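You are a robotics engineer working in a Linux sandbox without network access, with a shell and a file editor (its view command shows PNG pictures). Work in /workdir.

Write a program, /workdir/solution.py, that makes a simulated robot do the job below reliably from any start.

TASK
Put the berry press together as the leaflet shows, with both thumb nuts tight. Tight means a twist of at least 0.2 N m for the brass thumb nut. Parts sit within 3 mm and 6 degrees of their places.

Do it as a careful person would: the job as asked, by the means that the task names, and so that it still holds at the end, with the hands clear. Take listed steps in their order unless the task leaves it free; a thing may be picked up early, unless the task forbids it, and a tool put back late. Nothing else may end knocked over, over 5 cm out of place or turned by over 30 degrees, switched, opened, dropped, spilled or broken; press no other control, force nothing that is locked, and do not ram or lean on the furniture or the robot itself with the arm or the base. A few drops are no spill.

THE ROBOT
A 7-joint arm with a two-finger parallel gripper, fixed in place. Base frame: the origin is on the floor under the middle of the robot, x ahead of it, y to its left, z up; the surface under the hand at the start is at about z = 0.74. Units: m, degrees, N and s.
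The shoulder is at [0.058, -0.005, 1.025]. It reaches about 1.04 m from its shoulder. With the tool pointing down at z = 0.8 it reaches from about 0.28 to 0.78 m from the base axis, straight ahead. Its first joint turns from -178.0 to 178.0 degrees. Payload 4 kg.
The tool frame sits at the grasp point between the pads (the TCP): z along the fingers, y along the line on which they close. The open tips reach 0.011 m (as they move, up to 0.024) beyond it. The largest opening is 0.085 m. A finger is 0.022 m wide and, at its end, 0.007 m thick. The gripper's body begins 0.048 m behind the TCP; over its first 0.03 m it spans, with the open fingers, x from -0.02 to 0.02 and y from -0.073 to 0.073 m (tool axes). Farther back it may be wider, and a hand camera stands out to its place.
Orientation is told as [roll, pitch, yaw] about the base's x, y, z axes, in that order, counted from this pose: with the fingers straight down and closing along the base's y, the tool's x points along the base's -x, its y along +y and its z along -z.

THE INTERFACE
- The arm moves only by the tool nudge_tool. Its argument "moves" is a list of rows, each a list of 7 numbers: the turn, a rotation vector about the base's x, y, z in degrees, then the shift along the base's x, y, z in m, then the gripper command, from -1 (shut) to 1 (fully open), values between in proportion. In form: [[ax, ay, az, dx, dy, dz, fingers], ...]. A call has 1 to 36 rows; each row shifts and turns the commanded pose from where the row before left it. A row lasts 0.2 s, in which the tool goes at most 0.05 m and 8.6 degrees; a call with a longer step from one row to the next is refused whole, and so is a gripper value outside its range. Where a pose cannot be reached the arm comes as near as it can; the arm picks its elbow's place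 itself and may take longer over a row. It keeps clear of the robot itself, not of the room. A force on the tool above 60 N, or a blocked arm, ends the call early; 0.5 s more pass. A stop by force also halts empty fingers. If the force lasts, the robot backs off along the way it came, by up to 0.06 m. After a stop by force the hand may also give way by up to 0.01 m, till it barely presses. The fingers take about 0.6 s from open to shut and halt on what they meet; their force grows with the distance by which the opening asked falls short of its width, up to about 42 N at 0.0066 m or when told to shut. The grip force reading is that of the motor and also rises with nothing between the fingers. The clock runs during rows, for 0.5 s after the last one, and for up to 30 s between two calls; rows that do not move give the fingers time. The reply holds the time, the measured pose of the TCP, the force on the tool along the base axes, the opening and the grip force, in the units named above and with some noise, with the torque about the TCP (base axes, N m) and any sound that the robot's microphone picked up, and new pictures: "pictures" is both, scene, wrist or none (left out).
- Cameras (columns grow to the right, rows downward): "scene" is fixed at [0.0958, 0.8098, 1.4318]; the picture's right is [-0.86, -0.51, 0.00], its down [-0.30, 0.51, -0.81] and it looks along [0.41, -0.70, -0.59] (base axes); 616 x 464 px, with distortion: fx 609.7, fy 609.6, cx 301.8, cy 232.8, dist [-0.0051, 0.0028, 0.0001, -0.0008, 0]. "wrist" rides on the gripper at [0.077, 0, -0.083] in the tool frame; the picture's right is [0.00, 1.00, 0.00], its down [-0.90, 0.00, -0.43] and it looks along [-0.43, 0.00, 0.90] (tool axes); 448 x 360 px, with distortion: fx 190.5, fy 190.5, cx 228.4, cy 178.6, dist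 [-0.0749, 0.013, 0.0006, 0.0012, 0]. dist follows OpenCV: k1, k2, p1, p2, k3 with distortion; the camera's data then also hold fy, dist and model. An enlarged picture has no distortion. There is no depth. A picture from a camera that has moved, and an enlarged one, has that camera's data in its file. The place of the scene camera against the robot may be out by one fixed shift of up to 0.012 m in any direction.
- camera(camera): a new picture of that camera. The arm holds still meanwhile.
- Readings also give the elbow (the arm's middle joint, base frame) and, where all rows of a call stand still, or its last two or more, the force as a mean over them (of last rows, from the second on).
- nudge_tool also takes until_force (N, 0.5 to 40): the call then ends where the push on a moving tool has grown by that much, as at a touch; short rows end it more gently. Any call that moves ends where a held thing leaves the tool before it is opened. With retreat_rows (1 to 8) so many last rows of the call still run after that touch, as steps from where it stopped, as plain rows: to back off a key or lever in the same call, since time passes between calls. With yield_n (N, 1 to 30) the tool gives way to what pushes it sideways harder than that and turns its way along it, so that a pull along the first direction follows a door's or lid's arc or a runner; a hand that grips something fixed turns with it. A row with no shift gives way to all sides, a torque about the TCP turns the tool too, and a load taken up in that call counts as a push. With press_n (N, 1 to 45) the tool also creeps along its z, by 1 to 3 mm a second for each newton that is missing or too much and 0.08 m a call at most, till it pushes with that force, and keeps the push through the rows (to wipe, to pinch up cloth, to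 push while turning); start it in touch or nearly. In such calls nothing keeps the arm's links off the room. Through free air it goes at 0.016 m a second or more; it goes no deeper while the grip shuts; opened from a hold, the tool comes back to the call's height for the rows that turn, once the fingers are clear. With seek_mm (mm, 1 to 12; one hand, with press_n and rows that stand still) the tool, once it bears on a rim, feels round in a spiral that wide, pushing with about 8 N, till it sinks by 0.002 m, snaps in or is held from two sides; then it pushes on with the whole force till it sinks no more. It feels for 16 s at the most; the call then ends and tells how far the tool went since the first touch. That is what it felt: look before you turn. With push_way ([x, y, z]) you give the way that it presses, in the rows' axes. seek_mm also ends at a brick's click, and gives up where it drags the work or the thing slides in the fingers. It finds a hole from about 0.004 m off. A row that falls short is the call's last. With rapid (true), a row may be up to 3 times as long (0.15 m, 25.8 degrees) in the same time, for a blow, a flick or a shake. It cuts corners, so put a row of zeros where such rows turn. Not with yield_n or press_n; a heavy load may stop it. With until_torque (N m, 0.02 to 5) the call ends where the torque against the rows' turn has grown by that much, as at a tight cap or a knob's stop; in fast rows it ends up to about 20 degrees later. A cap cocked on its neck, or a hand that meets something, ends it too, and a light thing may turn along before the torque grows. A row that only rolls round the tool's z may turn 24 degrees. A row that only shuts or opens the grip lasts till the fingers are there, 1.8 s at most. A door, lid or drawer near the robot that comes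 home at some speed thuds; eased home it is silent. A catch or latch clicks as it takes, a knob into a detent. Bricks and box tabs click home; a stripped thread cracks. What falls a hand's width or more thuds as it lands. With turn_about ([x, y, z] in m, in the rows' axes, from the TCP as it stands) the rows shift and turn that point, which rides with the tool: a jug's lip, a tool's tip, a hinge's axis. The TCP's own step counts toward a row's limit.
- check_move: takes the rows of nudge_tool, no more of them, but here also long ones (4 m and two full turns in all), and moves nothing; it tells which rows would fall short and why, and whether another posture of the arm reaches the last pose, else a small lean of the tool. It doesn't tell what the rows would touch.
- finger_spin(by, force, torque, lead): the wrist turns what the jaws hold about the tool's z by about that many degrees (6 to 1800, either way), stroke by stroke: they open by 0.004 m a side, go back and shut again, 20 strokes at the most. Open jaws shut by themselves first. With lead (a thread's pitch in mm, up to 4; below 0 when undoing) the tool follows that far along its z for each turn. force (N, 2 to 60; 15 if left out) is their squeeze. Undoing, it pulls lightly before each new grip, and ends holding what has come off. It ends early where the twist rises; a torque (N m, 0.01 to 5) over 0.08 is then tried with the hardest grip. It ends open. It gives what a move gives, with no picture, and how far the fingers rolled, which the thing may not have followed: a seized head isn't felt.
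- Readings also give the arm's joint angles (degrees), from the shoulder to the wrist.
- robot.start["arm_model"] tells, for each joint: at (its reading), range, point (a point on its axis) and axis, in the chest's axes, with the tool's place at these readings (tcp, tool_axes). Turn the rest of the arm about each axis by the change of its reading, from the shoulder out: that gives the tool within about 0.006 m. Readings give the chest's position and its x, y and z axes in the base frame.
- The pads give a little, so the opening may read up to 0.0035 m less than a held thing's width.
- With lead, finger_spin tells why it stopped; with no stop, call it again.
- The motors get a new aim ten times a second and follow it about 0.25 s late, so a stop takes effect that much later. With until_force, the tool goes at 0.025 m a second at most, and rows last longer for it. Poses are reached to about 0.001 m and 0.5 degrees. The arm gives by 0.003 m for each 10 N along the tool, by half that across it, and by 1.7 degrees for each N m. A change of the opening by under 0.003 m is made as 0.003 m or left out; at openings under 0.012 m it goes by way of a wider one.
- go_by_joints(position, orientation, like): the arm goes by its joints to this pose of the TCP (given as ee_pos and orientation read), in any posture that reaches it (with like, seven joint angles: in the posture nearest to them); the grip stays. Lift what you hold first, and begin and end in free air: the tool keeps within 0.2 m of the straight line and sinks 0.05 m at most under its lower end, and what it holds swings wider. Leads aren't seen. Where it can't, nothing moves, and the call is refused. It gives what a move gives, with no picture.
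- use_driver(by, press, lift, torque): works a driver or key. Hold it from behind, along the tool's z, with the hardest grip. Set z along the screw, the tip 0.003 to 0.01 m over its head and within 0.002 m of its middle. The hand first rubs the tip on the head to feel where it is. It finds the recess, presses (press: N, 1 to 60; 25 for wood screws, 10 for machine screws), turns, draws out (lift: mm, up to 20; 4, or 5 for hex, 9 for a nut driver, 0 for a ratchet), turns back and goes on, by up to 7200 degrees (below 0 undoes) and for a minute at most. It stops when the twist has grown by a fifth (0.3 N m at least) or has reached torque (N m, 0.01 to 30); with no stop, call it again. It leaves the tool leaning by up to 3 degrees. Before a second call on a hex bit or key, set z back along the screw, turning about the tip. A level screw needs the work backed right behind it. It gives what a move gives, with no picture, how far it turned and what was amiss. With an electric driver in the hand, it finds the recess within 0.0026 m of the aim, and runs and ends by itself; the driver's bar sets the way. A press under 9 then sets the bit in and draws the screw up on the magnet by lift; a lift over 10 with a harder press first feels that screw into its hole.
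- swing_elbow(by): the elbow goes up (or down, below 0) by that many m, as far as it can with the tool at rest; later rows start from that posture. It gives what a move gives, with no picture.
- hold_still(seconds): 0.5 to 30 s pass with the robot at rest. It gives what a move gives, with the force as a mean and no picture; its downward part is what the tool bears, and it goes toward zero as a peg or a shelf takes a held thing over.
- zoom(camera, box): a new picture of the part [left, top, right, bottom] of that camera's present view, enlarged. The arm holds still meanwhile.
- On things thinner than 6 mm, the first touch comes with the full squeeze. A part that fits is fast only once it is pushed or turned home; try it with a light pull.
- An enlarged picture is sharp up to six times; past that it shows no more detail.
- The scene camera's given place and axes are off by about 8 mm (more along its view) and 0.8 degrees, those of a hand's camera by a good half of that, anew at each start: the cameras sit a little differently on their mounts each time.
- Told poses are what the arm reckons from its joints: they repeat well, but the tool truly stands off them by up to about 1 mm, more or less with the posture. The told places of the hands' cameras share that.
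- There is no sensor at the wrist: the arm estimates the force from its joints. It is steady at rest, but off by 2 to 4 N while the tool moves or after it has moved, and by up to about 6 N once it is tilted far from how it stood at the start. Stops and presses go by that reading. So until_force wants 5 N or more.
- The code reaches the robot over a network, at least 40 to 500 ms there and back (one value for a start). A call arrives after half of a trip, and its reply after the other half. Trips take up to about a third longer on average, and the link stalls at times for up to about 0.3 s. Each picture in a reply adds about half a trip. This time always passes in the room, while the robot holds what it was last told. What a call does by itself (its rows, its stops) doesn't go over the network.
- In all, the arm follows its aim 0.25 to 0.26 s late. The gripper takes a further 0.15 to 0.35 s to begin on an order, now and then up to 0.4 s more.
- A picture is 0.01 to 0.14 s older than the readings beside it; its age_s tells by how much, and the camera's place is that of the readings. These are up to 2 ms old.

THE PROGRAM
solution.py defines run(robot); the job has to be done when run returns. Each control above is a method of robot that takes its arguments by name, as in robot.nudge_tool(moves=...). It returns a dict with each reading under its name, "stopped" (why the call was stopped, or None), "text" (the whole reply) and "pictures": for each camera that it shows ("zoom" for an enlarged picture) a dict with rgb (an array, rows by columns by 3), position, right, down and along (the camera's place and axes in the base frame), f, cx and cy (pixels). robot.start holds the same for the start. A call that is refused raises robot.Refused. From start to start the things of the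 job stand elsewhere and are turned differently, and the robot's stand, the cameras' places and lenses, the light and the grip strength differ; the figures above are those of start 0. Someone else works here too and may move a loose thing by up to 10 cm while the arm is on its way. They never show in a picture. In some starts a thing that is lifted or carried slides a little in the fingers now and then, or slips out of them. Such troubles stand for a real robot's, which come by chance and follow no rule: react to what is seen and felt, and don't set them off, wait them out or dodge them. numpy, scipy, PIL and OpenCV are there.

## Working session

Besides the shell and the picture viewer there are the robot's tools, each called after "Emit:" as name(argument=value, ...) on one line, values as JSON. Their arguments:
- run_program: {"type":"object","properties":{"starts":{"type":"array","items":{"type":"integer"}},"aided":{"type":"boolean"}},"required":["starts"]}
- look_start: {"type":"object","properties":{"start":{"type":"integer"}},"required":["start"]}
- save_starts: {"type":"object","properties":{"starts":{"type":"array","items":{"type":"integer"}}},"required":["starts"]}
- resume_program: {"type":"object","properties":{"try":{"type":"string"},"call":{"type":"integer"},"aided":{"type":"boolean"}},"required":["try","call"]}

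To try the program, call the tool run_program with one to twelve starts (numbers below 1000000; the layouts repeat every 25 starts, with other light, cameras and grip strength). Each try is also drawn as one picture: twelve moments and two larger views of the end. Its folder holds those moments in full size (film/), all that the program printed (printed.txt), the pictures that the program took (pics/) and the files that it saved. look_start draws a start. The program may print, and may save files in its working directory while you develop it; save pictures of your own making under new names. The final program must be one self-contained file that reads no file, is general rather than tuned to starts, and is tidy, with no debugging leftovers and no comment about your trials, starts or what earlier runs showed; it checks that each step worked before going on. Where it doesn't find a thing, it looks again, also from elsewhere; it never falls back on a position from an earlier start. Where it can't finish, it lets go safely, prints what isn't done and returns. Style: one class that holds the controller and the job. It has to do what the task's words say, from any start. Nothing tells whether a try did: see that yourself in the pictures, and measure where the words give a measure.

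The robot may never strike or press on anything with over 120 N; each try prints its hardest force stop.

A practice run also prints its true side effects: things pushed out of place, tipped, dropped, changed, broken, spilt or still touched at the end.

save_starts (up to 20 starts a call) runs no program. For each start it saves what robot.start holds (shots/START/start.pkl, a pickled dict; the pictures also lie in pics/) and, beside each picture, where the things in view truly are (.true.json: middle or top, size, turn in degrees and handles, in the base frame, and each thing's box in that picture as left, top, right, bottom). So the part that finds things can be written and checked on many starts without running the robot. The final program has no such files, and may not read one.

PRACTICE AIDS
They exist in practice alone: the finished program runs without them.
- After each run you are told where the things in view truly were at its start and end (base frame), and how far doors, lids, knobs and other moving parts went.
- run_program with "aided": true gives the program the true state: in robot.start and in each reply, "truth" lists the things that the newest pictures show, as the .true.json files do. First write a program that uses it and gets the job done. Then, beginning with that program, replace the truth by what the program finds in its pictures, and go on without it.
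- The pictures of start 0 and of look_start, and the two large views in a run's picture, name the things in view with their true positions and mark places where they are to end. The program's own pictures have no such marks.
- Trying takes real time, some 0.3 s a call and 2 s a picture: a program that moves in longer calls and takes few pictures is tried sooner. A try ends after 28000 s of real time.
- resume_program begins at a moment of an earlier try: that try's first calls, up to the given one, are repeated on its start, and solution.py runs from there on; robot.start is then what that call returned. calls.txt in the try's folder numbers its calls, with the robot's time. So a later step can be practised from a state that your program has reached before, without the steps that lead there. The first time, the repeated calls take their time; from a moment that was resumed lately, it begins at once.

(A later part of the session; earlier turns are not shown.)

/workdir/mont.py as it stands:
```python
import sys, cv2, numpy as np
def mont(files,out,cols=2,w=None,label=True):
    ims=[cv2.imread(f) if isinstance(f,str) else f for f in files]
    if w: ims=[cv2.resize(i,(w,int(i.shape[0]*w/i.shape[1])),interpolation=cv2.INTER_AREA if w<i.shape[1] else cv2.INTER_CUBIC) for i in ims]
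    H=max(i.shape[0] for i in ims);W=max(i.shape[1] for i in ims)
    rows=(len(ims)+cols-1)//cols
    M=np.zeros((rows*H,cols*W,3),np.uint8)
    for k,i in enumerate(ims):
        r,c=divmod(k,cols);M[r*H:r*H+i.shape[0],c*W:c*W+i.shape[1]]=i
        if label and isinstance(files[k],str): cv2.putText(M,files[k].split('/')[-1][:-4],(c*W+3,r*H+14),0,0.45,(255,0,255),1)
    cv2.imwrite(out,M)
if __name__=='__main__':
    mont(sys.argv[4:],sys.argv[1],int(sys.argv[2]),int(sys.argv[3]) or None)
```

View /workdir/runs/015_start0/film.png

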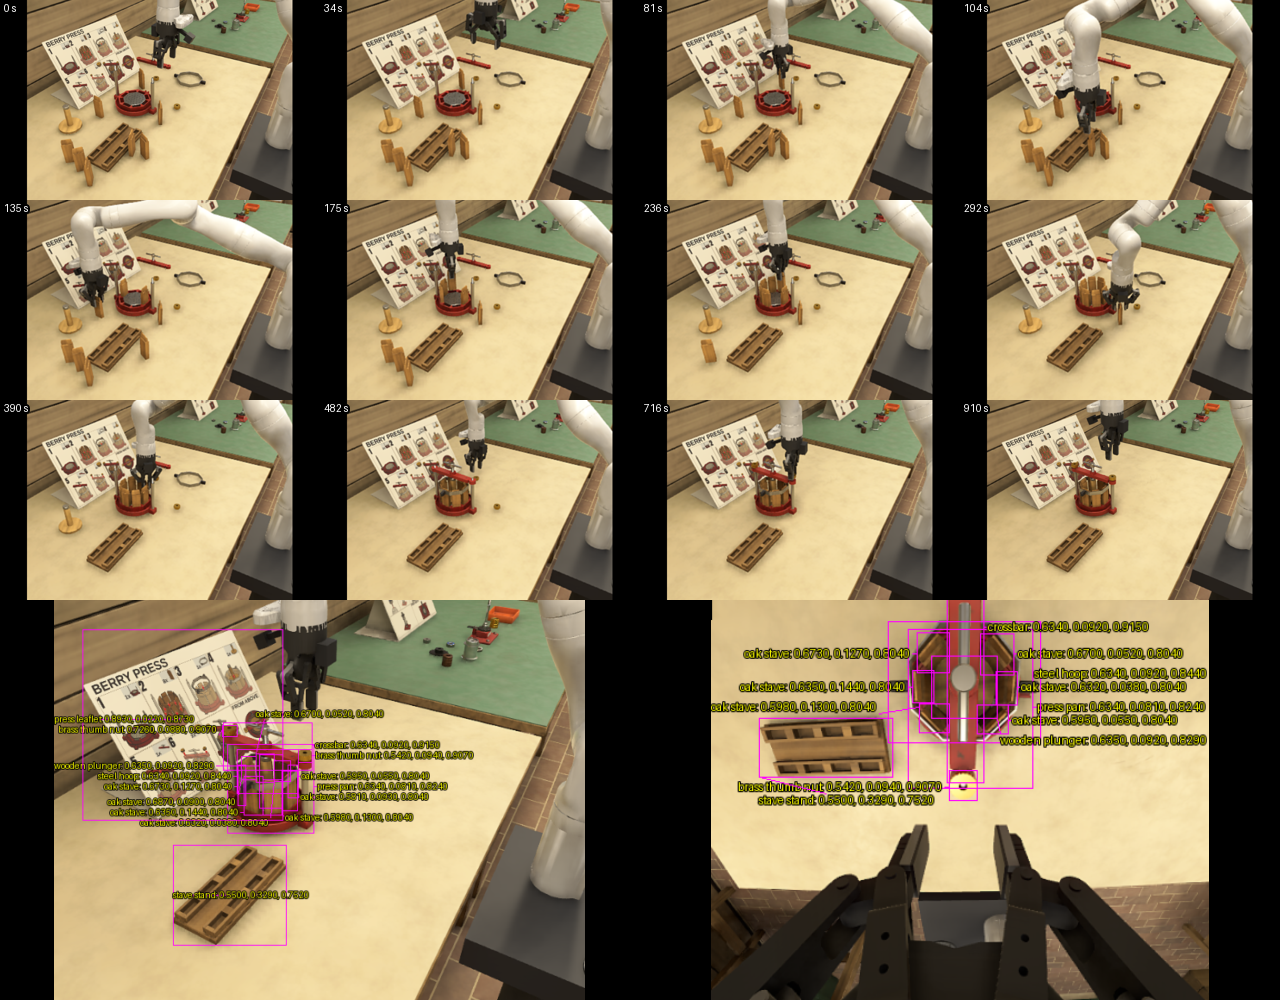

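```bash
cd /workdir/runs/015_start0 && python ../../mont.py ../../v/a.png 3 640 o264_take.jpg o234_seat.jpg o251_seat.jpg o268_seat.jpg o247_take.jpg o217_seat.jpg
```

```text
(no output)
```

View /workdir/v/a.png

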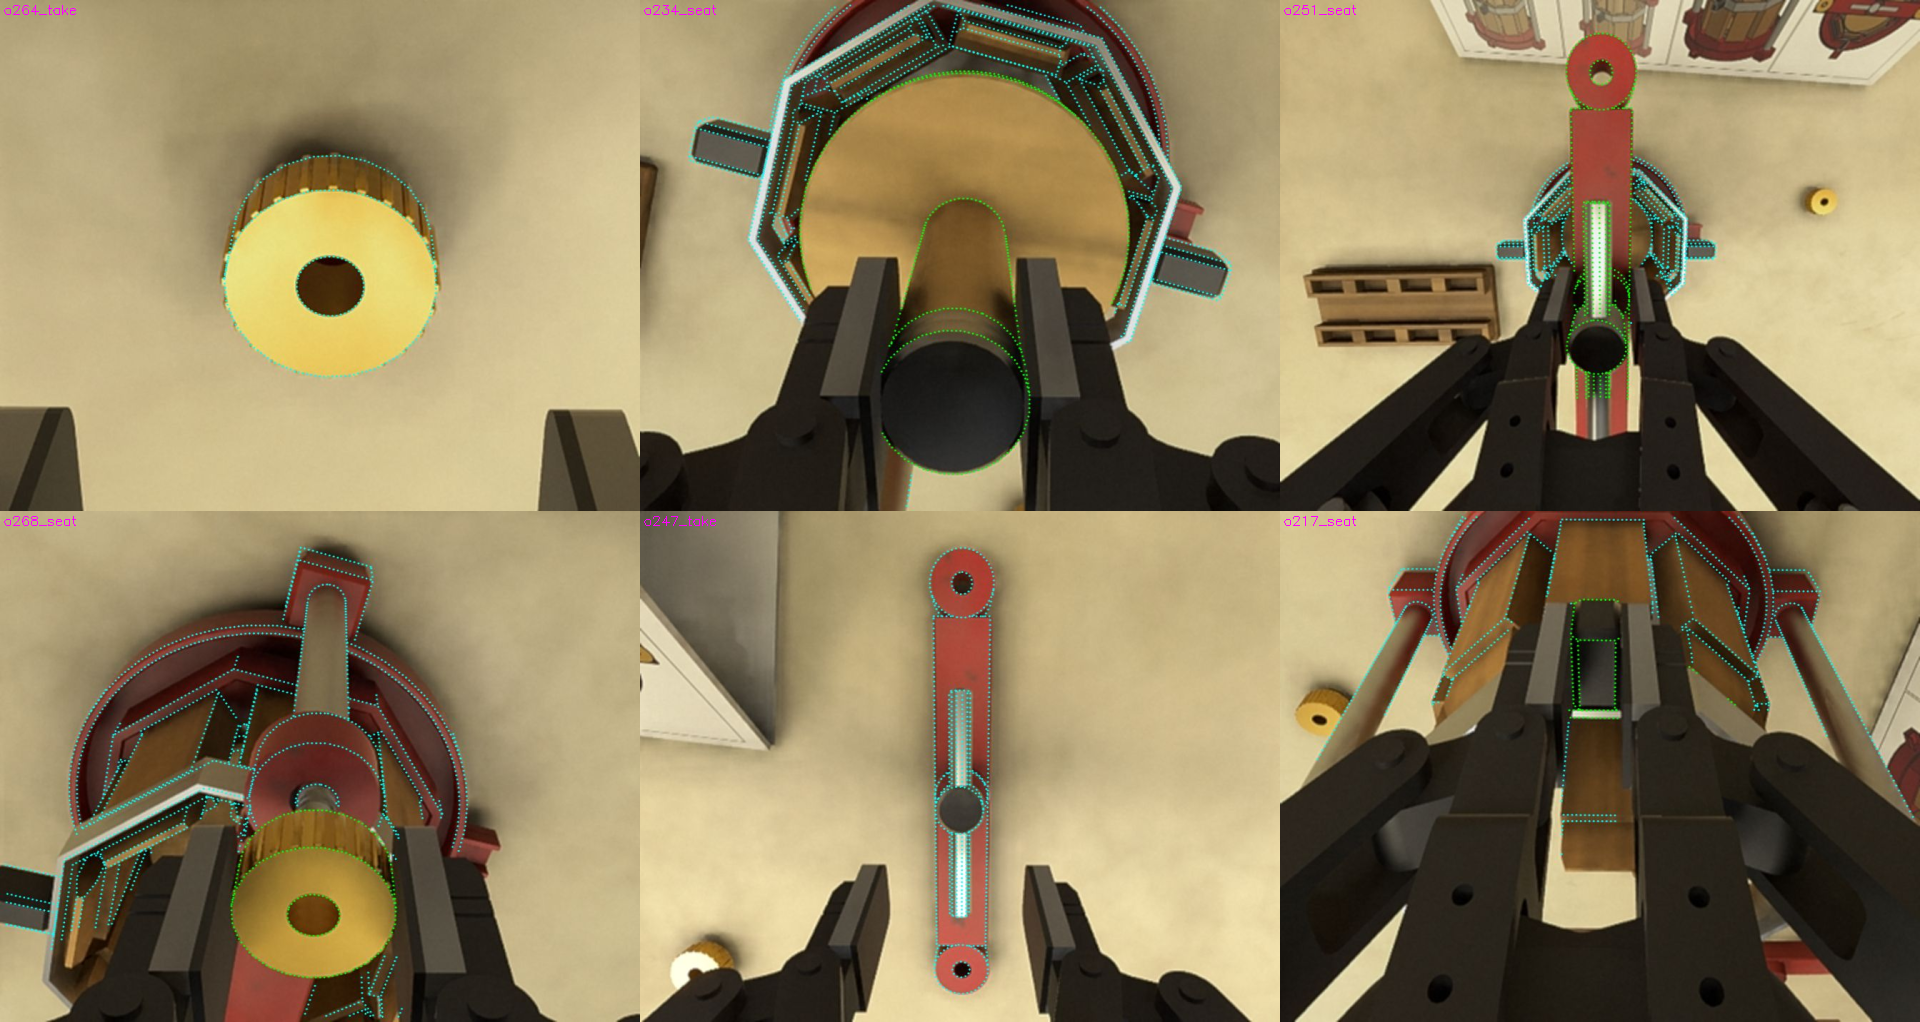

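```bash
cd /workdir && wc -l src/*.py dev.py && cat src/a_geom.py src/b_parts.py src/b_zkinds.py
```

```text
  212 src/a_geom.py
  118 src/b_parts.py
  125 src/b_zkinds.py
  200 src/c_vision.py
  174 src/d_search.py
  205 src/e_arm.py
   81 src/f_survey.py
   89 src/g_plan.py
  269 src/h_job.py
   89 dev.py
 1562 total
import functools
import itertools
from types import SimpleNamespace as Record

import cv2
import numpy as np
from scipy.optimize import least_squares
from scipy.spatial import cKDTree
from scipy.spatial.transform import Rotation

MM = 0.001
UP = np.array([0.0, 0.0, 1.0])
TOOL_DOWN = np.diag([-1.0, 1.0, -1.0])


# ---------------------------------------------------------------- poses (4 x 4 matrices)

def rot(vector):
    """Rotation matrix of a rotation vector in radians."""
    return cv2.Rodrigues(np.array(vector, float))[0]


def rotvec(matrix):
    return Rotation.from_matrix(matrix).as_rotvec()


def pose(position=(0, 0, 0), axes=None):
    out = np.eye(4)
    out[:3, 3] = position
    if axes is not None:
        out[:3, :3] = axes
    return out


def shift(x=0.0, y=0.0, z=0.0):
    return pose((x, y, z))


def turn(x=0.0, y=0.0, z=0.0):
    """Pose that turns by a rotation vector in degrees."""
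    return pose(axes=rot(np.radians([x, y, z])))


def inverse(frame):
    return pose(-frame[:3, :3].T @ frame[:3, 3], frame[:3, :3].T)


def apply(frame, points):
    return np.asarray(points, float) @ frame[:3, :3].T + frame[:3, 3]


def nudged(frame, step):
    """The frame moved by six numbers (m, radians) along and about its own axes."""
    return frame @ pose(step[:3], rot(step[3:]))


def heading(vector):
    return np.degrees(np.arctan2(vector[..., 1], vector[..., 0]))


def wrap(angle, period=360.0):
    return (angle + period / 2) % period - period / 2


def lean(frame):
    """Angle in degrees between the frame's z and the vertical."""
    return np.degrees(np.arccos(np.clip(frame[..., 2, 2], -1, 1)))


def levelled(frame, height):
    """The frame stood upright at this height."""
    return shift(*frame[:2, 3], height) @ turn(z=heading(frame[:, 0]))


def apart(a, b):
    """Distance (m) and angle (degrees) between two poses."""
    return (np.linalg.norm(a[:3, 3] - b[:3, 3]),
            np.degrees(np.linalg.norm(rotvec(a[:3, :3].T @ b[:3, :3]))))


def unit(vectors):
    return vectors / (np.linalg.norm(vectors, axis=-1, keepdims=True) + 1e-12)


# ---------------------------------------------------------------- shapes (built in mm, kept in m)

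def ring(radius, sides=24, phase=0.5):
    angle = (np.arange(sides) + phase) * 2 * np.pi / sides
    return radius * np.c_[np.cos(angle), np.sin(angle)]


def octagon(apothem):
    return ring(apothem / np.cos(np.pi / 8), 8)


def rectangle(length, width):
    return np.array([[1, 1], [-1, 1], [-1, -1], [1, -1]]) * [length / 2, width / 2]


def prism(outline, low, high, top=None, at=None, drawn="bst"):
    """Convex solid between two outlines; drawn names its visible edges: bottom, sides, top."""
    n = len(outline)
    corners = np.r_[np.c_[outline, np.full(n, low)],
                    np.c_[outline if top is None else top, np.full(n, high)]] * MM
    at = np.eye(4) if at is None else at
    corners = apply(at, corners)
    i = np.arange(n)
    j = (i + 1) % n
    side = unit(np.cross(corners[j] - corners[i], corners[i + n] - corners[i]))
    normals = np.r_[side, [-at[:3, 2], at[:3, 2]]]
    offsets = (normals * corners[np.r_[i, 0, n]]).sum(1)
    kinds = {"b": (i, j, i, i * 0 + n), "s": (i, i + n, (i - 1) % n, i),
             "t": (i + n, j + n, i, i * 0 + n + 1)}
    edges = [np.stack([corners[a], corners[b], normals[c], normals[d]], 1)
             for a, b, c, d in (kinds[kind] for kind in drawn)]
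    return Record(corners=corners, planes=np.c_[normals, offsets],
                  edges=np.concatenate(edges) if edges else np.zeros((0, 4, 3)))


def marking(outline, height, at=None, closed=True):
    """A line on an upper face, such as the rim of a hole."""
    at = np.eye(4) if at is None else at
    points = apply(at, np.c_[outline, np.full(len(outline), height)] * MM)
    up = np.tile(at[:3, 2], (len(points), 1))
    edges = np.stack([points, np.roll(points, -1, 0), up, up], 1)
    return Record(corners=points, planes=None, edges=edges if closed else edges[:-1])


def moved(part, frame):
    """A solid or marking put in another place."""
    planes = None
    if part.planes is not None:
        normals = part.planes[:, :3] @ frame[:3, :3].T
        planes = np.c_[normals, part.planes[:, 3] + normals @ frame[:3, 3]]
    edges = np.concatenate([apply(frame, part.edges[:, :2]), part.edges[:, 2:] @ frame[:3, :3].T], 1)
    return Record(corners=apply(frame, part.corners), planes=planes, edges=edges)


def skin(solid):
    """Points a few millimetres apart all over a solid."""
    spacing = max(4 * MM, np.ptp(solid.corners, axis=0).max() / 45)

    def sweep(a, b):
        count = int(np.linalg.norm(b - a, axis=-1).max() / spacing) + 2
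        return np.linspace(a, b, count).reshape(-1, 3)

    ends = np.stack(np.split(solid.corners, 2), 1)
    rims = sweep(ends, np.roll(ends, 1, 0)).reshape(-1, 2, 3)
    points = np.r_[sweep(rims[:, 0], rims[:, 1]), sweep(rims, rims * 0 + rims.mean(0))]
    return points[np.unique(np.round(points / spacing * 1.5), axis=0, return_index=True)[1]]


def shape(parts):
    """Joins solids and markings into one thing that can be drawn, hide others and be hit."""
    solids = [part for part in parts if part.planes is not None]
    edges = np.concatenate([part.edges for part in parts])
    fold = (edges[:, 2] * edges[:, 3]).sum(1)
    corners = np.concatenate([part.corners for part in parts])
    middle = (corners.min(0) + corners.max(0)) / 2
    return Record(parts=parts, solids=solids, edges=edges, crease=(fold < 0.87) | (fold > 0.99999),
                  planes=np.concatenate([solid.planes for solid in solids]),
                  first=np.cumsum([0] + [len(solid.planes) for solid in solids[:-1]]),
                  corners=corners, middle=middle, low=corners.min(0), high=corners.max(0), skin=None,
                  radius=np.linalg.norm(corners - middle, axis=1).max())


def hidden(eye, points, body, frame, margin=0.15 * MM):
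    """Which points the body at that frame hides from the eye; a margin below 0 swells the body."""
    back = inverse(frame)
    eye, rays = apply(back, eye), apply(back, points) - apply(back, eye)
    nearest = np.clip(rays @ (body.middle - eye) / (rays ** 2).sum(1), 0, 1)
    near = np.linalg.norm(eye + rays * nearest[:, None] - body.middle, axis=1) < body.radius + 0.005
    out = np.zeros(len(points), bool)
    if near.any():
        speed = rays[near] @ body.planes[:, :3].T
        speed[np.abs(speed) < 1e-12] = 1e-12
        when = (body.planes[:, 3] - margin - body.planes[:, :3] @ eye) / speed
        enters = np.maximum.reduceat(np.where(speed < 0, when, 0), body.first, axis=1)
        leaves = np.minimum.reduceat(np.where(speed > 0, when, 1), body.first, axis=1)
        out[near] = (np.maximum(enters, 0) < np.minimum(leaves, 1)).any(1)
    return out


def distance_to(points, body, frame):
    """A lower bound of each point's distance from the body; below 0 inside it."""
    local = apply(inverse(frame), points)
    gaps = local @ body.planes[:, :3].T - body.planes[:, 3]
    return np.maximum.reduceat(gaps, body.first, axis=1).min(1)




def surface(body, frame):
    if body.skin is None:
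        body.skin = np.concatenate([skin(solid) for solid in body.solids])
    return apply(frame, body.skin)


def clearance(body, frame, points, most=0.03):
    """How near the body comes to any of the points."""
    local = apply(inverse(frame), points)
    near = ((local > body.low - most) & (local < body.high + most)).all(1)
    return distance_to(points[near], body, frame).min(initial=most)


def lowest(body, frame):
    return apply(frame, body.corners)[:, 2].min()


def girth(body, frame):
    """How far the body reaches sideways from its middle."""
    return np.hypot(*(apply(frame, body.corners) - apply(frame, body.middle))[:, :2].T).max()
# ---------------------------------------------------------------- the hand, in the tool frame

LENS = pose([0.077, 0.0, -0.083],
            np.array([[0, 1, 0], [-0.9021, 0, -0.4316], [-0.4316, 0, 0.9021]]).T)
FULL_OPENING = 0.085
TABLE_HEIGHT = 0.74
TABLE_DOUBT = 0.001
REACH_RESERVE = 0.005
ROD = 0.092
CELL = 0.003
RELEASE_GAP = 0.004
ROLLS = (0, -8, 8, -15, 15)
NUT_TORQUE = 0.35
NUT_LEAD = 1.25
MOST_STEPS = 60
MOST_SETBACKS = 12
LEAFLET_FACE = turn(x=62)


def tip_length(opening):
    """How far the finger tips reach beyond the TCP at this opening."""
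    return np.sqrt(0.0575 ** 2 - (opening / 2 - 0.0057) ** 2) - 0.033


@functools.lru_cache(maxsize=None)
def hand_shape(millimetres, whole=True):
    """The hand at an opening: all of it, or only what its own camera can see."""
    half, tip = millimetres / 2, tip_length(millimetres * MM) / MM
    parts = [prism(ring(41, 12), -150, -85), prism(rectangle(44, 76), -100, -48)]
    if whole:
        parts += [prism(ring(48, 12), -330, -150), prism(rectangle(24, 38) - [50, 0], -128, -72),
                  prism(rectangle(62, 40) + [70, 0], -122, -72),
                  prism(rectangle(55, 96) + [57, 0], -185, -125)]
    pad = rectangle(7.5, 38) + [half + 3.75, tip - 19]
    back = np.array([[half + 7, tip - 5], [half + 7, tip - 46], [half + 15, tip - 46], [half + 13.5, tip - 8]])
    inner = np.array([[half, tip - 38], [3, -80], [25, -85], [half + 18, tip - 46], [half + 14, tip - 38]])
    outer = np.array([[half + 14, tip - 38], [25, -98], [min(half + 52, 70), -98],
                      [min(half + 54, 73), -72], [half + 32, tip - 44]])
    for side in (90, -90):
        at = turn(z=side) @ turn(x=90)
        parts += [prism(pad, -11, 11, at=at), prism(back, -9, 9, at=at),
                  prism(inner, -19.5, 19.5, at=at), prism(outer, -14, 14, at=at)]
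    return shape(parts)


def hand(opening):
    return hand_shape(round(opening / MM))


# ---------------------------------------------------------------- the things, each standing on z = 0

def pan_shape():
    """x runs through the rods. The spout may be on either side, so it is there twice, undrawn."""
    parts = [prism(ring(82, 48), 0, 25, drawn="st"), marking(ring(78.9, 48), 25),
             prism(octagon(65), 25, 38, drawn="st"), marking(octagon(44.6), 38)]
    holes = np.concatenate([[[0, 0]]] + [ring(12 * k, 6 * k, 0) for k in (1, 2, 3)])
    parts += [marking(ring(1.9, 10) + hole, 38) for hole in holes]
    pocket = np.array([[47, 17.2], [61.3, 17.2], [61.3, -17.2], [47, -17.2]])
    parts += [marking(pocket, 38, turn(z=angle), closed=False) for angle in range(0, 360, 45)]
    for side in (0, 180):
        at = turn(z=side) @ shift(ROD)
        parts += [prism(rectangle(25.4, 28), 0, 19.5, at=at), prism(ring(7), 19.5, 145.7, at=at),
                  prism(ring(4), 145.7, 166, at=at, drawn="s"),
                  prism(ring(4), 166, 168.8, ring(2.6), at=at, drawn="st"),
                  prism(rectangle(22, 22) + [0, 90], 0, 22, at=turn(z=side), drawn="")]
    return shape(parts)


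def stave_shape():
    body, tongue = rectangle(34, 14), rectangle(32, 6)
    return shape([prism(rectangle(32, 12), 0, 2, body, drawn="b"), prism(body, 2, 82),
                  prism(tongue, 82, 94, drawn="bs"), prism(tongue, 94, 100, rectangle(28, 2), drawn="st")])


def hoop_shape():
    """The lugs lie on y."""
    outer, inner = octagon(59.5), octagon(56.9)
    parts = [prism(np.array([outer[k - 1], outer[k], inner[k], inner[k - 1]]), 0, 16, drawn="")
             for k in range(8)]
    parts += [marking(edge, height) for edge in (outer, inner) for height in (0, 16)]
    lug = np.array([[6, 1.7], [6, 14.3], [4.3, 16], [-4.3, 16], [-6, 14.3], [-6, 1.7], [-4.3, 0], [4.3, 0]])
    return shape(parts + [prism(lug, 59.5, 81.5, at=turn(z=side) @ turn(x=90)) for side in (0, 180)])


def plunger_shape():
    return shape([prism(ring(43.6, 48), 0, 11.6), prism(ring(11), 11.6, 92, drawn="bs"),
                  prism(ring(11.4), 92, 100.8)])


def crossbar_shape():
    parts = [prism(rectangle(157.6, 25), 0, 13.6), prism(ring(12), 13.6, 22),
             prism(ring(6), 22, 44, drawn="s"), prism(ring(9), 44, 58),
             prism(ring(4, 12), -43.3, 43.3, at=shift(z=0.052) @ turn(y=90))]
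    for side in (-1, 1):
        at = shift(side * ROD)
        parts += [prism(ring(13.95), 0, 14, at=at), marking(ring(4.45), 14, at)]
    return shape(parts)


def nut_shape():
    return shape([prism(ring(13.5), 3.5, 14.5), marking(ring(4.3), 14.5),
                  prism(ring(10.8), 0, 3.5, drawn="bs"), marking(ring(4.3), 0, turn(x=180))])


def stand_shape():
    parts = [prism(rectangle(208, 88), 0, 12, drawn="t")]
    for y in (-30, 30):
        parts.append(prism(rectangle(199, 25.5) + [0, y], 12, 24.5))
        parts += [marking(rectangle(35.5, 15.5) + [x, y], 24.5) for x in (-75, -25, 25, 75)]
    return shape(parts)


def leaflet_shape():
    """A board that leans back towards y from its lower edge, and the prop behind it."""
    prop = np.array([[8, 0], [195, 0], [142, 255]])
    return shape([prism(rectangle(421, 297) + [0, 148.5], -2, 0, at=LEAFLET_FACE),
                  prism(prop, -205, 205, at=turn(z=90) @ turn(x=90), drawn="")])

# ---------------------------------------------------------------- how each thing looks, is held and is fitted

def lattice(xs, ys, zs):
    return np.array(list(itertools.product(xs, ys, zs))) * MM


def circle(radius, count, height):
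    return np.c_[ring(radius, count), np.full(count, height)] * MM


def on_leaflet(*spots):
    return apply(LEAFLET_FACE, np.c_[spots, np.zeros(len(spots))] * MM)


def site(at, across, width, sideways, heights, cost=0.0):
    """A place to grip: its point, the closing line's angle from y, the width there and the face touched."""
    frame = shift(*np.array(at) * MM) @ turn(z=across) @ pose(axes=TOOL_DOWN)
    face = lattice(np.arange(-sideways, sideways + 1, 2), [0], at[2] - np.arange(heights[0], heights[1] + 1, 2))
    return Record(frame=frame, width=width * MM, face=face, cost=cost)


def make_kind(name, body, period, materials, probes, lying=(), leaning=(), raised=(), flips=(), sites=(), **fitting):
    """A kind of thing.

    period: the turn about z after which it looks the same. probes: (material, weight, points in or
    around it). lying, leaning: its other attitudes, on a level top and against something. raised:
    heights on the stand. fitting: its seats in the pan's frame, how far above one it first touches
    (mouth) and is clear of everything (clear), the push for it and the steepest hand for it.
    """
    def resting(attitudes, heights):
        return [shift(*-apply(at, body.middle)[:2], height * MM - lowest(body, at)) @ at
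                for at in attitudes for height in heights]

    level = [np.eye(4), *lying]
    stances = [np.eye(4)] + resting(level, (0, *raised))[1:]
    return Record(name=name, body=body, period=period, materials=materials, probes=probes, stances=stances,
                  awkward=resting(level + list(leaning), (0, 13, 26, 38)), flips=flips, sites=sites, grips=None,
                  **fitting)


PAN = make_kind(
    "pan", pan_shape(), 180, ["paint", "brass", "steel", "wood", "oak"],
    [("paint", 0.5, circle(72, 12, 25)), ("paint", 0.2, lattice((-98, 98), (-9, 9), [14])),
     ("paint", -0.3, circle(100, 10, 12))])
LEAFLET = make_kind(
    "leaflet", leaflet_shape(), 360, ["paint", "brass", "steel", "wood", "oak"],
    [("paint", 0.45, on_leaflet((20, 42), (50, 25), (72, 34), (121, 70), (177, 73), (52, 103), (-150, 87))),
     ("any", 0.3, on_leaflet((-200, 4), (-150, 25), (-50, 25), (50, 60), (150, 50), (150, 85), (200, 4))),
     ("any", -0.25, np.r_[lattice((-200, -100, 0, 100, 200), [-12], [0]), lattice((-222, 222), (0, 15), [0])])])
STAND = make_kind(
    "stand", stand_shape(), 180, ["wood", "steel", "brass"],
    [("wood", 0.6, lattice((-95, -50, 0, 50, 95), (-37, 0, 37), [14])),
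     ("wood", -0.4, np.r_[lattice((-85, -30, 30, 85), (-54, 54), [12]), lattice((-114, 114), (-30, 0, 30), [12])])])
STAVE = make_kind(
    "stave", stave_shape(), 180, ["oak", "brass", "steel"],
    [("oak", 0.6, lattice((-11, 11), [0], (14, 32, 52, 72, 88))),
     ("oak", -0.4, np.r_[lattice((-24, 24), [0], (25, 75)), lattice((-9, 9), (-14, 14), (25, 75)),
                         lattice([0], [0], (-8, 108))])],
    lying=[turn(x=90), turn(y=90)], raised=(12, 24.5), flips=[turn(y=180)],
    leaning=[turn(**{axis: angle}) for axis in "xy" for angle in (15, 30, 45, 60, 75)],
    sites=[site((0, 0, z), across, width, sideways, (3, 81), cost + abs(z - 72) / 60)
           for z in (72, 56, 40) for across, width, sideways, cost in ((0, 14, 16, 0), (90, 34, 6, 0.2))],
    seats=[turn(z=angle) @ shift(0.053, 0, 0.014) @ turn(z=90) for angle in range(0, 360, 45)],
    mouth=0.024, clear=0.112, push=14, steepest=31)
HOOP = make_kind(
    "hoop", hoop_shape(), 180, ["steel", "brass"],
    [("steel", 0.4, circle(59, 16, 7)), ("any", 0.2, lattice([0], (-76, -68, 68, 76), [8])),
     ("any", -0.2, circle(42, 8, 6)), ("any", -0.2, circle(74, 8, 6))],
    leaning=[turn(z=-angle) @ turn(x=slope) @ turn(z=angle) for slope in (10, 20, 32) for angle in range(0, 180, 45)],
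    sites=[site((0, y, 8), 90, 12, 8, (2, 14), abs(y) / 20 - 3.6) for y in (-77, -72, 72, 77)]
    + [site((*ring(58.2, 8, 0)[k], 8), 45 * k + 90, 2.6, 16, (0, 16), 4) for k in (0, 1, 3, 4, 5, 7)],
    seats=[shift(z=0.096)], mouth=0.018, clear=0.045, push=14, steepest=31)
PLUNGER = make_kind(
    "plunger", plunger_shape(), 15, ["wood", "oak", "steel", "brass"],
    [("wood", 0.35, circle(35, 10, 8)), ("wood", 0.2, lattice([0], [0], (35, 55, 75))),
     ("wood", -0.3, circle(52, 10, 6)), ("wood", -0.15, circle(22, 6, 70))],
    lying=[turn(x=110)], leaning=[turn(x=angle) for angle in (12, 25, 40, 90)],
    sites=[site((0, 0, z), across, 22.6, 0, (20, 100), (88 - z) / 30) for z in (88, 60) for across in range(0, 180, 30)],
    seats=[shift(z=0.038)], mouth=0.076, clear=0.1, push=12, steepest=31)
CROSSBAR = make_kind(
    "crossbar", crossbar_shape(), 180, ["paint", "steel", "brass"],
    [("paint", 0.6, lattice((-98, -78, -58, -25, 25, 58, 78, 98), (-6, 6), [8])),
     ("paint", -0.4, np.r_[lattice((-90, -30, 30, 90), (-22, 22), [6]), lattice((-115, 115), [0], [6])])],
    lying=[turn(x=95)], leaning=[turn(y=slope) @ turn(x=roll) for slope in (-20, -10, 10, 20) for roll in (0, 95)],
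    sites=[site((x, 0, 8), 0, 25, 20, (0, 14), abs(x) / 25) for x in (-55, 0, 55)]
    + [site((0, 0, 17), 0, 25, 4, (0, 22), 1)],
    seats=[shift(z=0.146)], mouth=0.023, clear=0.045, push=14, steepest=31)
NUT = make_kind(
    "nut", nut_shape(), 15, ["brass", "oak", "steel"],
    [("brass", 0.6, circle(9, 6, 10)), ("any", -0.4, circle(21, 8, 6))],
    lying=[turn(x=90)], leaning=[turn(x=angle) for angle in (25, 55)], raised=(12,), flips=[turn(x=180)],
    sites=[site((0, 0, 9), across, 27, 0, (4, 14)) for across in range(0, 180, 30)],
    seats=[shift(x, 0, 0.16) for x in (-ROD, ROD)], mouth=0.01, clear=0.035, push=10, steepest=3)
PARTS = (STAVE, HOOP, PLUNGER, CROSSBAR, NUT)


def grips_of(kind):
    """Ways to hold a thing: the tool in its frame once it holds it (holds) and as it closes (takes).

    The two differ where the hand leans across its closing line and the pads square the thing up.
    """
    if kind.grips is None:
        rolls = np.array([turn(x=roll) for roll in ROLLS])
        takes, widths, sizes, costs = [], [], [], []
        for place, pitch, side in itertools.product(kind.sites, range(-180, 180, 15), (0, 180)):
            attitude = turn(y=pitch) @ turn(z=side)
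            x, _, z = apply(inverse(attitude), place.face).T
            for slide, depth in itertools.product((0, -7 * MM, 7 * MM) if pitch % 90 else (0,),
                                                  np.array([16, 10, 5.5, 2, -2, -5]) * MM):
                touched = place.face[(abs(x - slide) < 0.0111) & (z < depth) & (z > depth - 0.038)]
                size = np.sqrt(touched.var(0).sum()) if len(touched) > 2 else 0
                if size > 1.5 * MM:
                    takes.append(place.frame @ attitude @ rolls @ shift(slide, 0, depth - tip_length(place.width)))
                    widths.append(place.width)
                    sizes.append(size)
                    costs.append(place.cost + 6 * MM / size + abs(slide) / 0.02)
        kind.grips = Record(takes=np.array(takes), holds=np.array(takes)[:, 0], widths=widths,
                            firm=np.array(sizes) > 3 * MM,
                            costs=np.array(costs)[:, None] + np.abs(ROLLS) / 2)
    return kind.grips


def lean_cost(angle):
    """How unwelcome it is that the hand leans by so many degrees."""
    return angle / 30 + (angle / 35) ** 2
```

```bash
cd /workdir && cat src/e_arm.py src/f_survey.py
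```

```text
class BerryPress:
    """Drives the arm and puts the press together. A step that goes wrong raises RuntimeError."""

    def __init__(self, robot):
        self.robot = robot
        model = robot.start["arm_model"]
        points = np.array(model["point"])
        self.shoulder = np.array(robot.start["chest position"]) + [*points[0, :2], points[1, 2]]
        self.links = np.linalg.norm(np.diff([points[1], points[3], points[5], model["tcp"]], axis=0), axis=1)
        self.note(robot.start)
        self.aim = self.tool
        self.opening = FULL_OPENING
        self.wrist_camera = make_view(robot.start["pictures"]["wrist"])
        scene = make_view(robot.start["pictures"]["scene"])
        self.azimuth = heading(unproject(scene, scene.centre, TABLE_HEIGHT) - self.shoulder)
        self.lens_error = None
        self.table = TABLE_HEIGHT
        self.table_top = None
        self.press = None
        self.things = []
        self.load = None
        self.seats = [Record(kind=kind, frame=frame, filled=False) for kind in PARTS for frame in kind.seats]

    # ------------------------------------------------------------ the arm

    def note(self, reply):
        self.reply = reply
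        self.tool = pose(reply["ee_pos"], Rotation.from_euler(
            "xyz", reply["orientation"], degrees=True).as_matrix() @ TOOL_DOWN)
        self.width = reply["grip_width"]
        return reply

    def wrist(self, tool):
        """The wrist's centre as seen from the shoulder."""
        return tool[:3, 3] - self.links[2] * tool[:3, 2] - self.shoulder

    def overreach(self, tool):
        return np.linalg.norm(self.wrist(tool)) - (self.links[0] + self.links[1] - REACH_RESERVE)

    def posture(self, tool):
        """The joint angles for a tool pose with the elbow up."""
        wrist, (upper, fore, _) = self.wrist(tool), self.links
        span = np.linalg.norm(wrist)
        bend = np.arccos(np.clip((span ** 2 - upper ** 2 - fore ** 2) / (2 * upper * fore), -1, 1))
        slope = np.arccos(wrist[2] / span) - np.arctan2(fore * np.sin(bend), upper + fore * np.cos(bend))
        swing = np.arctan2(wrist[1], wrist[0])
        axes = (rot([0, 0, swing]) @ rot([0, slope + bend, 0])).T @ tool[:3, :3]
        return np.degrees([swing, slope, 0, bend, -np.arctan2(axes[1, 2], axes[0, 2]),
                           np.arccos(np.clip(axes[2, 2], -1, 1)), np.arctan2(axes[2, 1], axes[2, 0])])

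    def reachable(self, tool):
        if self.overreach(tool) > 1e-6:
            return False
        joints = self.posture(tool)
        return joints[3] < 138 and abs(joints[4]) < 100 and 12 < joints[5] < 112 and abs(joints[6]) < 162

    def drawn_in(self, tool):
        """The pose, brought towards the robot as far as it lies out of reach."""
        wrist = self.wrist(tool)
        limit = self.links[0] + self.links[1] - REACH_RESERVE
        excess = np.hypot(*wrist[:2]) - np.sqrt(max(limit ** 2 - wrist[2] ** 2, 0))
        return shift(*(-max(excess, 0) * unit(wrist[:2]))) @ tool

    def polar(self, tool):
        """A pose as azimuth, radius, height, the hand's twist and its lean to the left and inwards."""
        offset = tool[:3, 3] - self.shoulder
        axes = turn(z=-heading(offset))[:3, :3] @ tool[:3, :3]
        tilt = unit(np.cross(-UP, axes[:, 2])) * (180 - lean(tool))
        last_joint = self.posture(tool)[6]
        twist = last_joint + wrap(heading(turn(*-tilt)[:3, :3] @ axes[:, 0]) - last_joint)
        return np.array([heading(offset), np.hypot(*offset[:2]), tool[2, 3], twist, *tilt[:2]])

    def from_polar(self, azimuth, radius, height, twist=0.0, leftward=0.0, inward=0.0):
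        """The pose for these; with no twist the camera is on the far side of the hand."""
        return (shift(*self.shoulder[:2], height) @ turn(z=azimuth) @ shift(radius)
                @ turn(leftward, inward) @ turn(z=180 + twist) @ pose(axes=TOOL_DOWN))

    def move(self, *goals, speed=0.2, still=0, **options):
        """Straight lines through the goals. Returns whether an until_ option ended the move."""
        fingers = 2 * self.opening / FULL_OPENING - 1
        rows = []
        for goal in goals:
            distance, angle = apart(self.aim, goal)
            count = int(max(1, np.ceil(distance / (0.2 * speed)), np.ceil(angle / 8.4)))
            step = np.r_[np.degrees(rotvec(goal[:3, :3] @ self.aim[:3, :3].T)), goal[:3, 3] - self.aim[:3, 3]]
            rows += [[*(step / count).tolist(), fingers]] * count
            self.aim = goal
        rows += [[0.0] * 6 + [fingers]] * still
        for first in range(0, len(rows), 36):
            stopped = self.note(self.robot.nudge_tool(moves=rows[first:first + 36], **options))["stopped"]
            if stopped:
                self.aim = self.tool
                if self.load and self.width < self.load.width / 2:
                    break
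                if not options:
                    raise RuntimeError(f"the arm was stopped: {stopped}")
                return True
        if self.load and self.width < self.load.width / 2:
            name, self.load = self.load.kind.name, None
            raise RuntimeError(f"the {name} slipped out of the fingers")
        return False

    def correct(self, *goals, **options):
        """Moves by what the measured pose lacks, which takes out the arm's steady error."""
        self.aim = self.tool
        return self.move(*goals, **options)

    def jump(self, goal):
        """Goes by the joints, ending with the elbow up."""
        angles = Rotation.from_matrix(goal[:3, :3] @ TOOL_DOWN).as_euler("xyz", degrees=True)
        self.note(self.robot.go_by_joints(position=goal[:3, 3].tolist(), orientation=angles.tolist(),
                                          like=self.posture(goal).tolist()))
        self.aim = self.tool if self.reply["stopped"] else goal

    def grip(self, opening):
        self.opening = float(np.clip(opening, 0, FULL_OPENING))
        self.move(still=1)

    def fly(self, goal):
        """Goes round the base to the goal: a load as low as it safely can, an empty hand over everything."""
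        points = self.obstacles()
        start, end = self.polar(self.aim), self.polar(goal)
        distance = apart(self.aim, goal)[0]
        stride, margin = (0.027, 0.015) if self.load else (0.042, 0.022)
        floor = min(start[2], end[2]) if self.load or distance < 0.05 else self.table + 0.22
        bodies = [(hand(self.width), np.eye(4)), (hand(self.opening), np.eye(4))]
        if self.load:
            bodies[1] = (self.load.body, self.load.frame)

        def at(way, height):
            return self.drawn_in(self.from_polar(*way[:2], height, *way[3:]))

        def free(tool):
            return all(lowest(body, tool @ frame) > self.table + 0.012
                       and clearance(body, tool @ frame, points) > margin for body, frame in bodies)

        turning = max(abs(end[0] - start[0] + end[3] - start[3]), np.hypot(*(end - start)[4:]))
        ways = np.linspace(start, end, int(max(distance / stride, turning / 7.5)) + 2)
        heights = np.array([next((height for height in np.arange(floor, floor + 0.4, 0.012) if free(at(way, height))),
                                 self.table + 0.42) for way in ways])
        heights[[0, -1]] = np.maximum(heights[[0, -1]], [start[2], end[2]])
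        heights = np.minimum(np.maximum.accumulate(heights), np.maximum.accumulate(heights[::-1])[::-1])
        path = []
        for k in range(len(ways) - 1):
            height = heights[k:k + 2].max()
            if not path or abs(path[-1][2, 3] - height) > MM:
                corner = at(ways[k], height)
                path += [corner] * (1 + (abs((path or [self.aim])[-1][2, 3] - height) > 0.02))
            path.append(at(ways[k + 1], height))
        self.move(*path, path[-1], goal, speed=0.16 if self.load else 0.24, still=1)

    # ------------------------------------------------------------ the camera

    def corrected(self, frame):
        return frame if self.lens_error is None else nudged(frame, self.lens_error)

    def look(self, points=None):
        """A picture of the wrist camera, enlarged to the points if there are any."""
        if points is None:
            picture = self.robot.camera(camera="wrist")["pictures"]["wrist"]
        else:
            size = np.array(self.wrist_camera.rgb.shape[1::-1])
            pixels = np.clip(project(self.wrist_camera, points, self.corrected(self.tool @ LENS)), 0, size)
            half = size / 2 * np.clip(((np.ptp(pixels, axis=0) + 20) / size).max(), 1 / 5, 1)
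            middle = np.clip((pixels.min(0) + pixels.max(0)) / 2, half, size - half)
            box = np.round(np.r_[middle - half, middle + half]).astype(int).tolist()
            picture = self.robot.zoom(camera="wrist", box=box)["pictures"]["zoom"]
        view = make_view(picture)
        view.tool, view.opening, view.frame = self.tool, round(self.width / MM), self.corrected(view.told)
        return view

    def overview(self, azimuths):
        """Pictures from an outer and an inner arc high over the table."""
        views = []
        for radius, height, inward, order in ((0.69, 0.40, -8, 1), (0.41, 0.36, -30, -1)):
            for azimuth in azimuths[::order]:
                goal = self.from_polar(azimuth, radius, self.table + height, inward=inward) @ shift(*-LENS[:3, 3])
                if views:
                    self.move(goal, speed=0.24, still=1)
                else:
                    if self.press:
                        self.fly(goal)
                    if not self.press or abs(self.reply["joint angles"][2]) > 25:
                        self.jump(goal)
                views.append(read_colours(self.look()))
        return views

    def calibrate_camera(self, views):
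        """Learns how the wrist camera sits on its mount from pictures of the pan from many sides."""
        centre = self.press.frame[:3, 3]
        azimuth = heading(centre - self.shoulder)
        self.move(self.from_polar(azimuth, 0.45, self.table + 0.31, -100))
        close = []
        for twist, leftward, inward, offset in (
                (-140, 0, 0, (20, 50, 210)), (-60, 25, -5, (90, -40, 230)), (0, 0, -25, (-10, 0, 230)),
                (60, -25, -5, (90, 50, 230)), (140, 0, 0, (50, -50, 210))):
            axes = self.from_polar(azimuth, 0, 0, twist, leftward, inward)[:3, :3]
            self.move(self.drawn_in(pose(centre + 0.038 * UP - axes @ offset * MM, axes)), still=1)
            close.append(self.look(centre + circle(72, 8, 38)))
        found = calibrate(close + views, self.press.body, self.press.frame)
        if found.count < 8 or np.abs(found.wobble).max() > 1.5 * MM:
            raise RuntimeError("the pictures of the pan do not agree")
        self.lens_error, self.press.frame, self.table = found.lens_error, found.frame, found.frame[2, 3]
        for view in views:
            view.frame = self.corrected(view.told)

    # ------------------------------------------------------------ where things are

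    def survey(self):
        """Finds everything anew, looking again from other places while something is missing."""
        self.opening = FULL_OPENING
        views = []
        for azimuths in (np.arange(-42, 43, 21), np.arange(-72, 73, 24), np.arange(-60, 61, 24)):
            views += self.overview(self.azimuth + azimuths)
            centre = self.from_polar(self.azimuth, 0.55, self.table)[:3, 3]
            if not self.find_press(views, centre):
                continue
            if self.lens_error is None:
                self.calibrate_camera(views)
            if self.find_things([read_colours(view) for view in views], np.r_[centre[:2], self.table]):
                break
        if self.lens_error is None:
            raise RuntimeError("the pan was not found")
        if self.table_top is None:
            corners = np.concatenate([apply(thing.frame, thing.body.corners) for thing in self.things])
            self.table_top = cv2.convexHull(corners[:, :2].astype(np.float32))

    def find_press(self, views, centre):
        """Finds the pan with whatever has been fitted to it."""
        before = self.press or make_thing(PAN, shift(*centre))
        frames = candidates(views, PAN, PAN.stances, centre)[:3] + [before.frame]
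        frames = [frame if frame[:3, 0] @ before.frame[:3, 0] > 0 else frame @ turn(z=180) for frame in frames]
        best = max((polish(views, Record(kind=PAN, body=before.body, frame=frame), []) for frame in frames),
                   key=lambda found: found.score)
        if best.score < 0.3:
            return False
        self.things = [best] + [thing for thing in self.things if thing is not self.press]
        self.press = best
        return True

    def find_things(self, views, centre):
        """Finds all that is not yet fitted. Returns whether nothing is missing."""
        account_for(views, self.press)
        things = [self.press]
        wanted = [LEAFLET, STAND] + [seat.kind for seat in self.seats if not seat.filled]
        for awkward in (False, False, True):
            for kind in (LEAFLET, STAND, PLUNGER, CROSSBAR, HOOP, STAVE, NUT):
                missing = sum(other is kind for other in wanted) - sum(thing.kind is kind for thing in things)
                if missing and (kind.sites or not awkward):
                    things += find(views, kind, missing, things, centre, awkward)
        self.things = things
        return len(things) == len(wanted) + 1

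    def check_table(self, apart_from):
        """Makes sure that the things in view are still where they were seen."""
        view = self.look()
        for thing in self.things:
            if thing is not apart_from:
                seen = refit([view], thing, self.things, scale=0.6)
                if seen.shown > 45 and seen.score < 0.22:
                    raise RuntimeError(f"the {thing.kind.name} is no longer where it was")

    def sight_press(self, view, others):
        """Updates the press's place from a picture."""
        for scale in (1, 3):
            found = fit([view], self.press.body, levelled(self.press.frame, self.table),
                        spread(1.5, 1.5, 0.6, 0.05, 0.05, 0.7) * [scale, scale, 1, 1, 1, scale], others)
            if found.score > 0.33:
                self.press.frame = levelled(found.frame, found.frame[2, 3])
                return
        raise RuntimeError("the pan is no longer where it was")

    def sight_load(self, view):
        """Updates how the load sits between the pads from a picture."""
        for scale in (1, 3):
            found = fit([view], self.load.body, view.tool @ self.load.frame,
                        spread(2, 0.4, 1.5, 0.6, 3, 0.6) * [scale, 1, scale, 1, scale, 1],
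                        self.things, view.tool @ shift(z=0.012))
            if found.score > 0.4:
                self.load.frame = inverse(view.tool) @ found.frame
                return
        raise RuntimeError(f"the {self.load.kind.name} cannot be made out in the fingers")

    def obstacles(self, apart_from=None):
        return np.concatenate([np.zeros((0, 3))] + [surface(thing.body, thing.frame)
                                                    for thing in self.things if thing is not apart_from])
```

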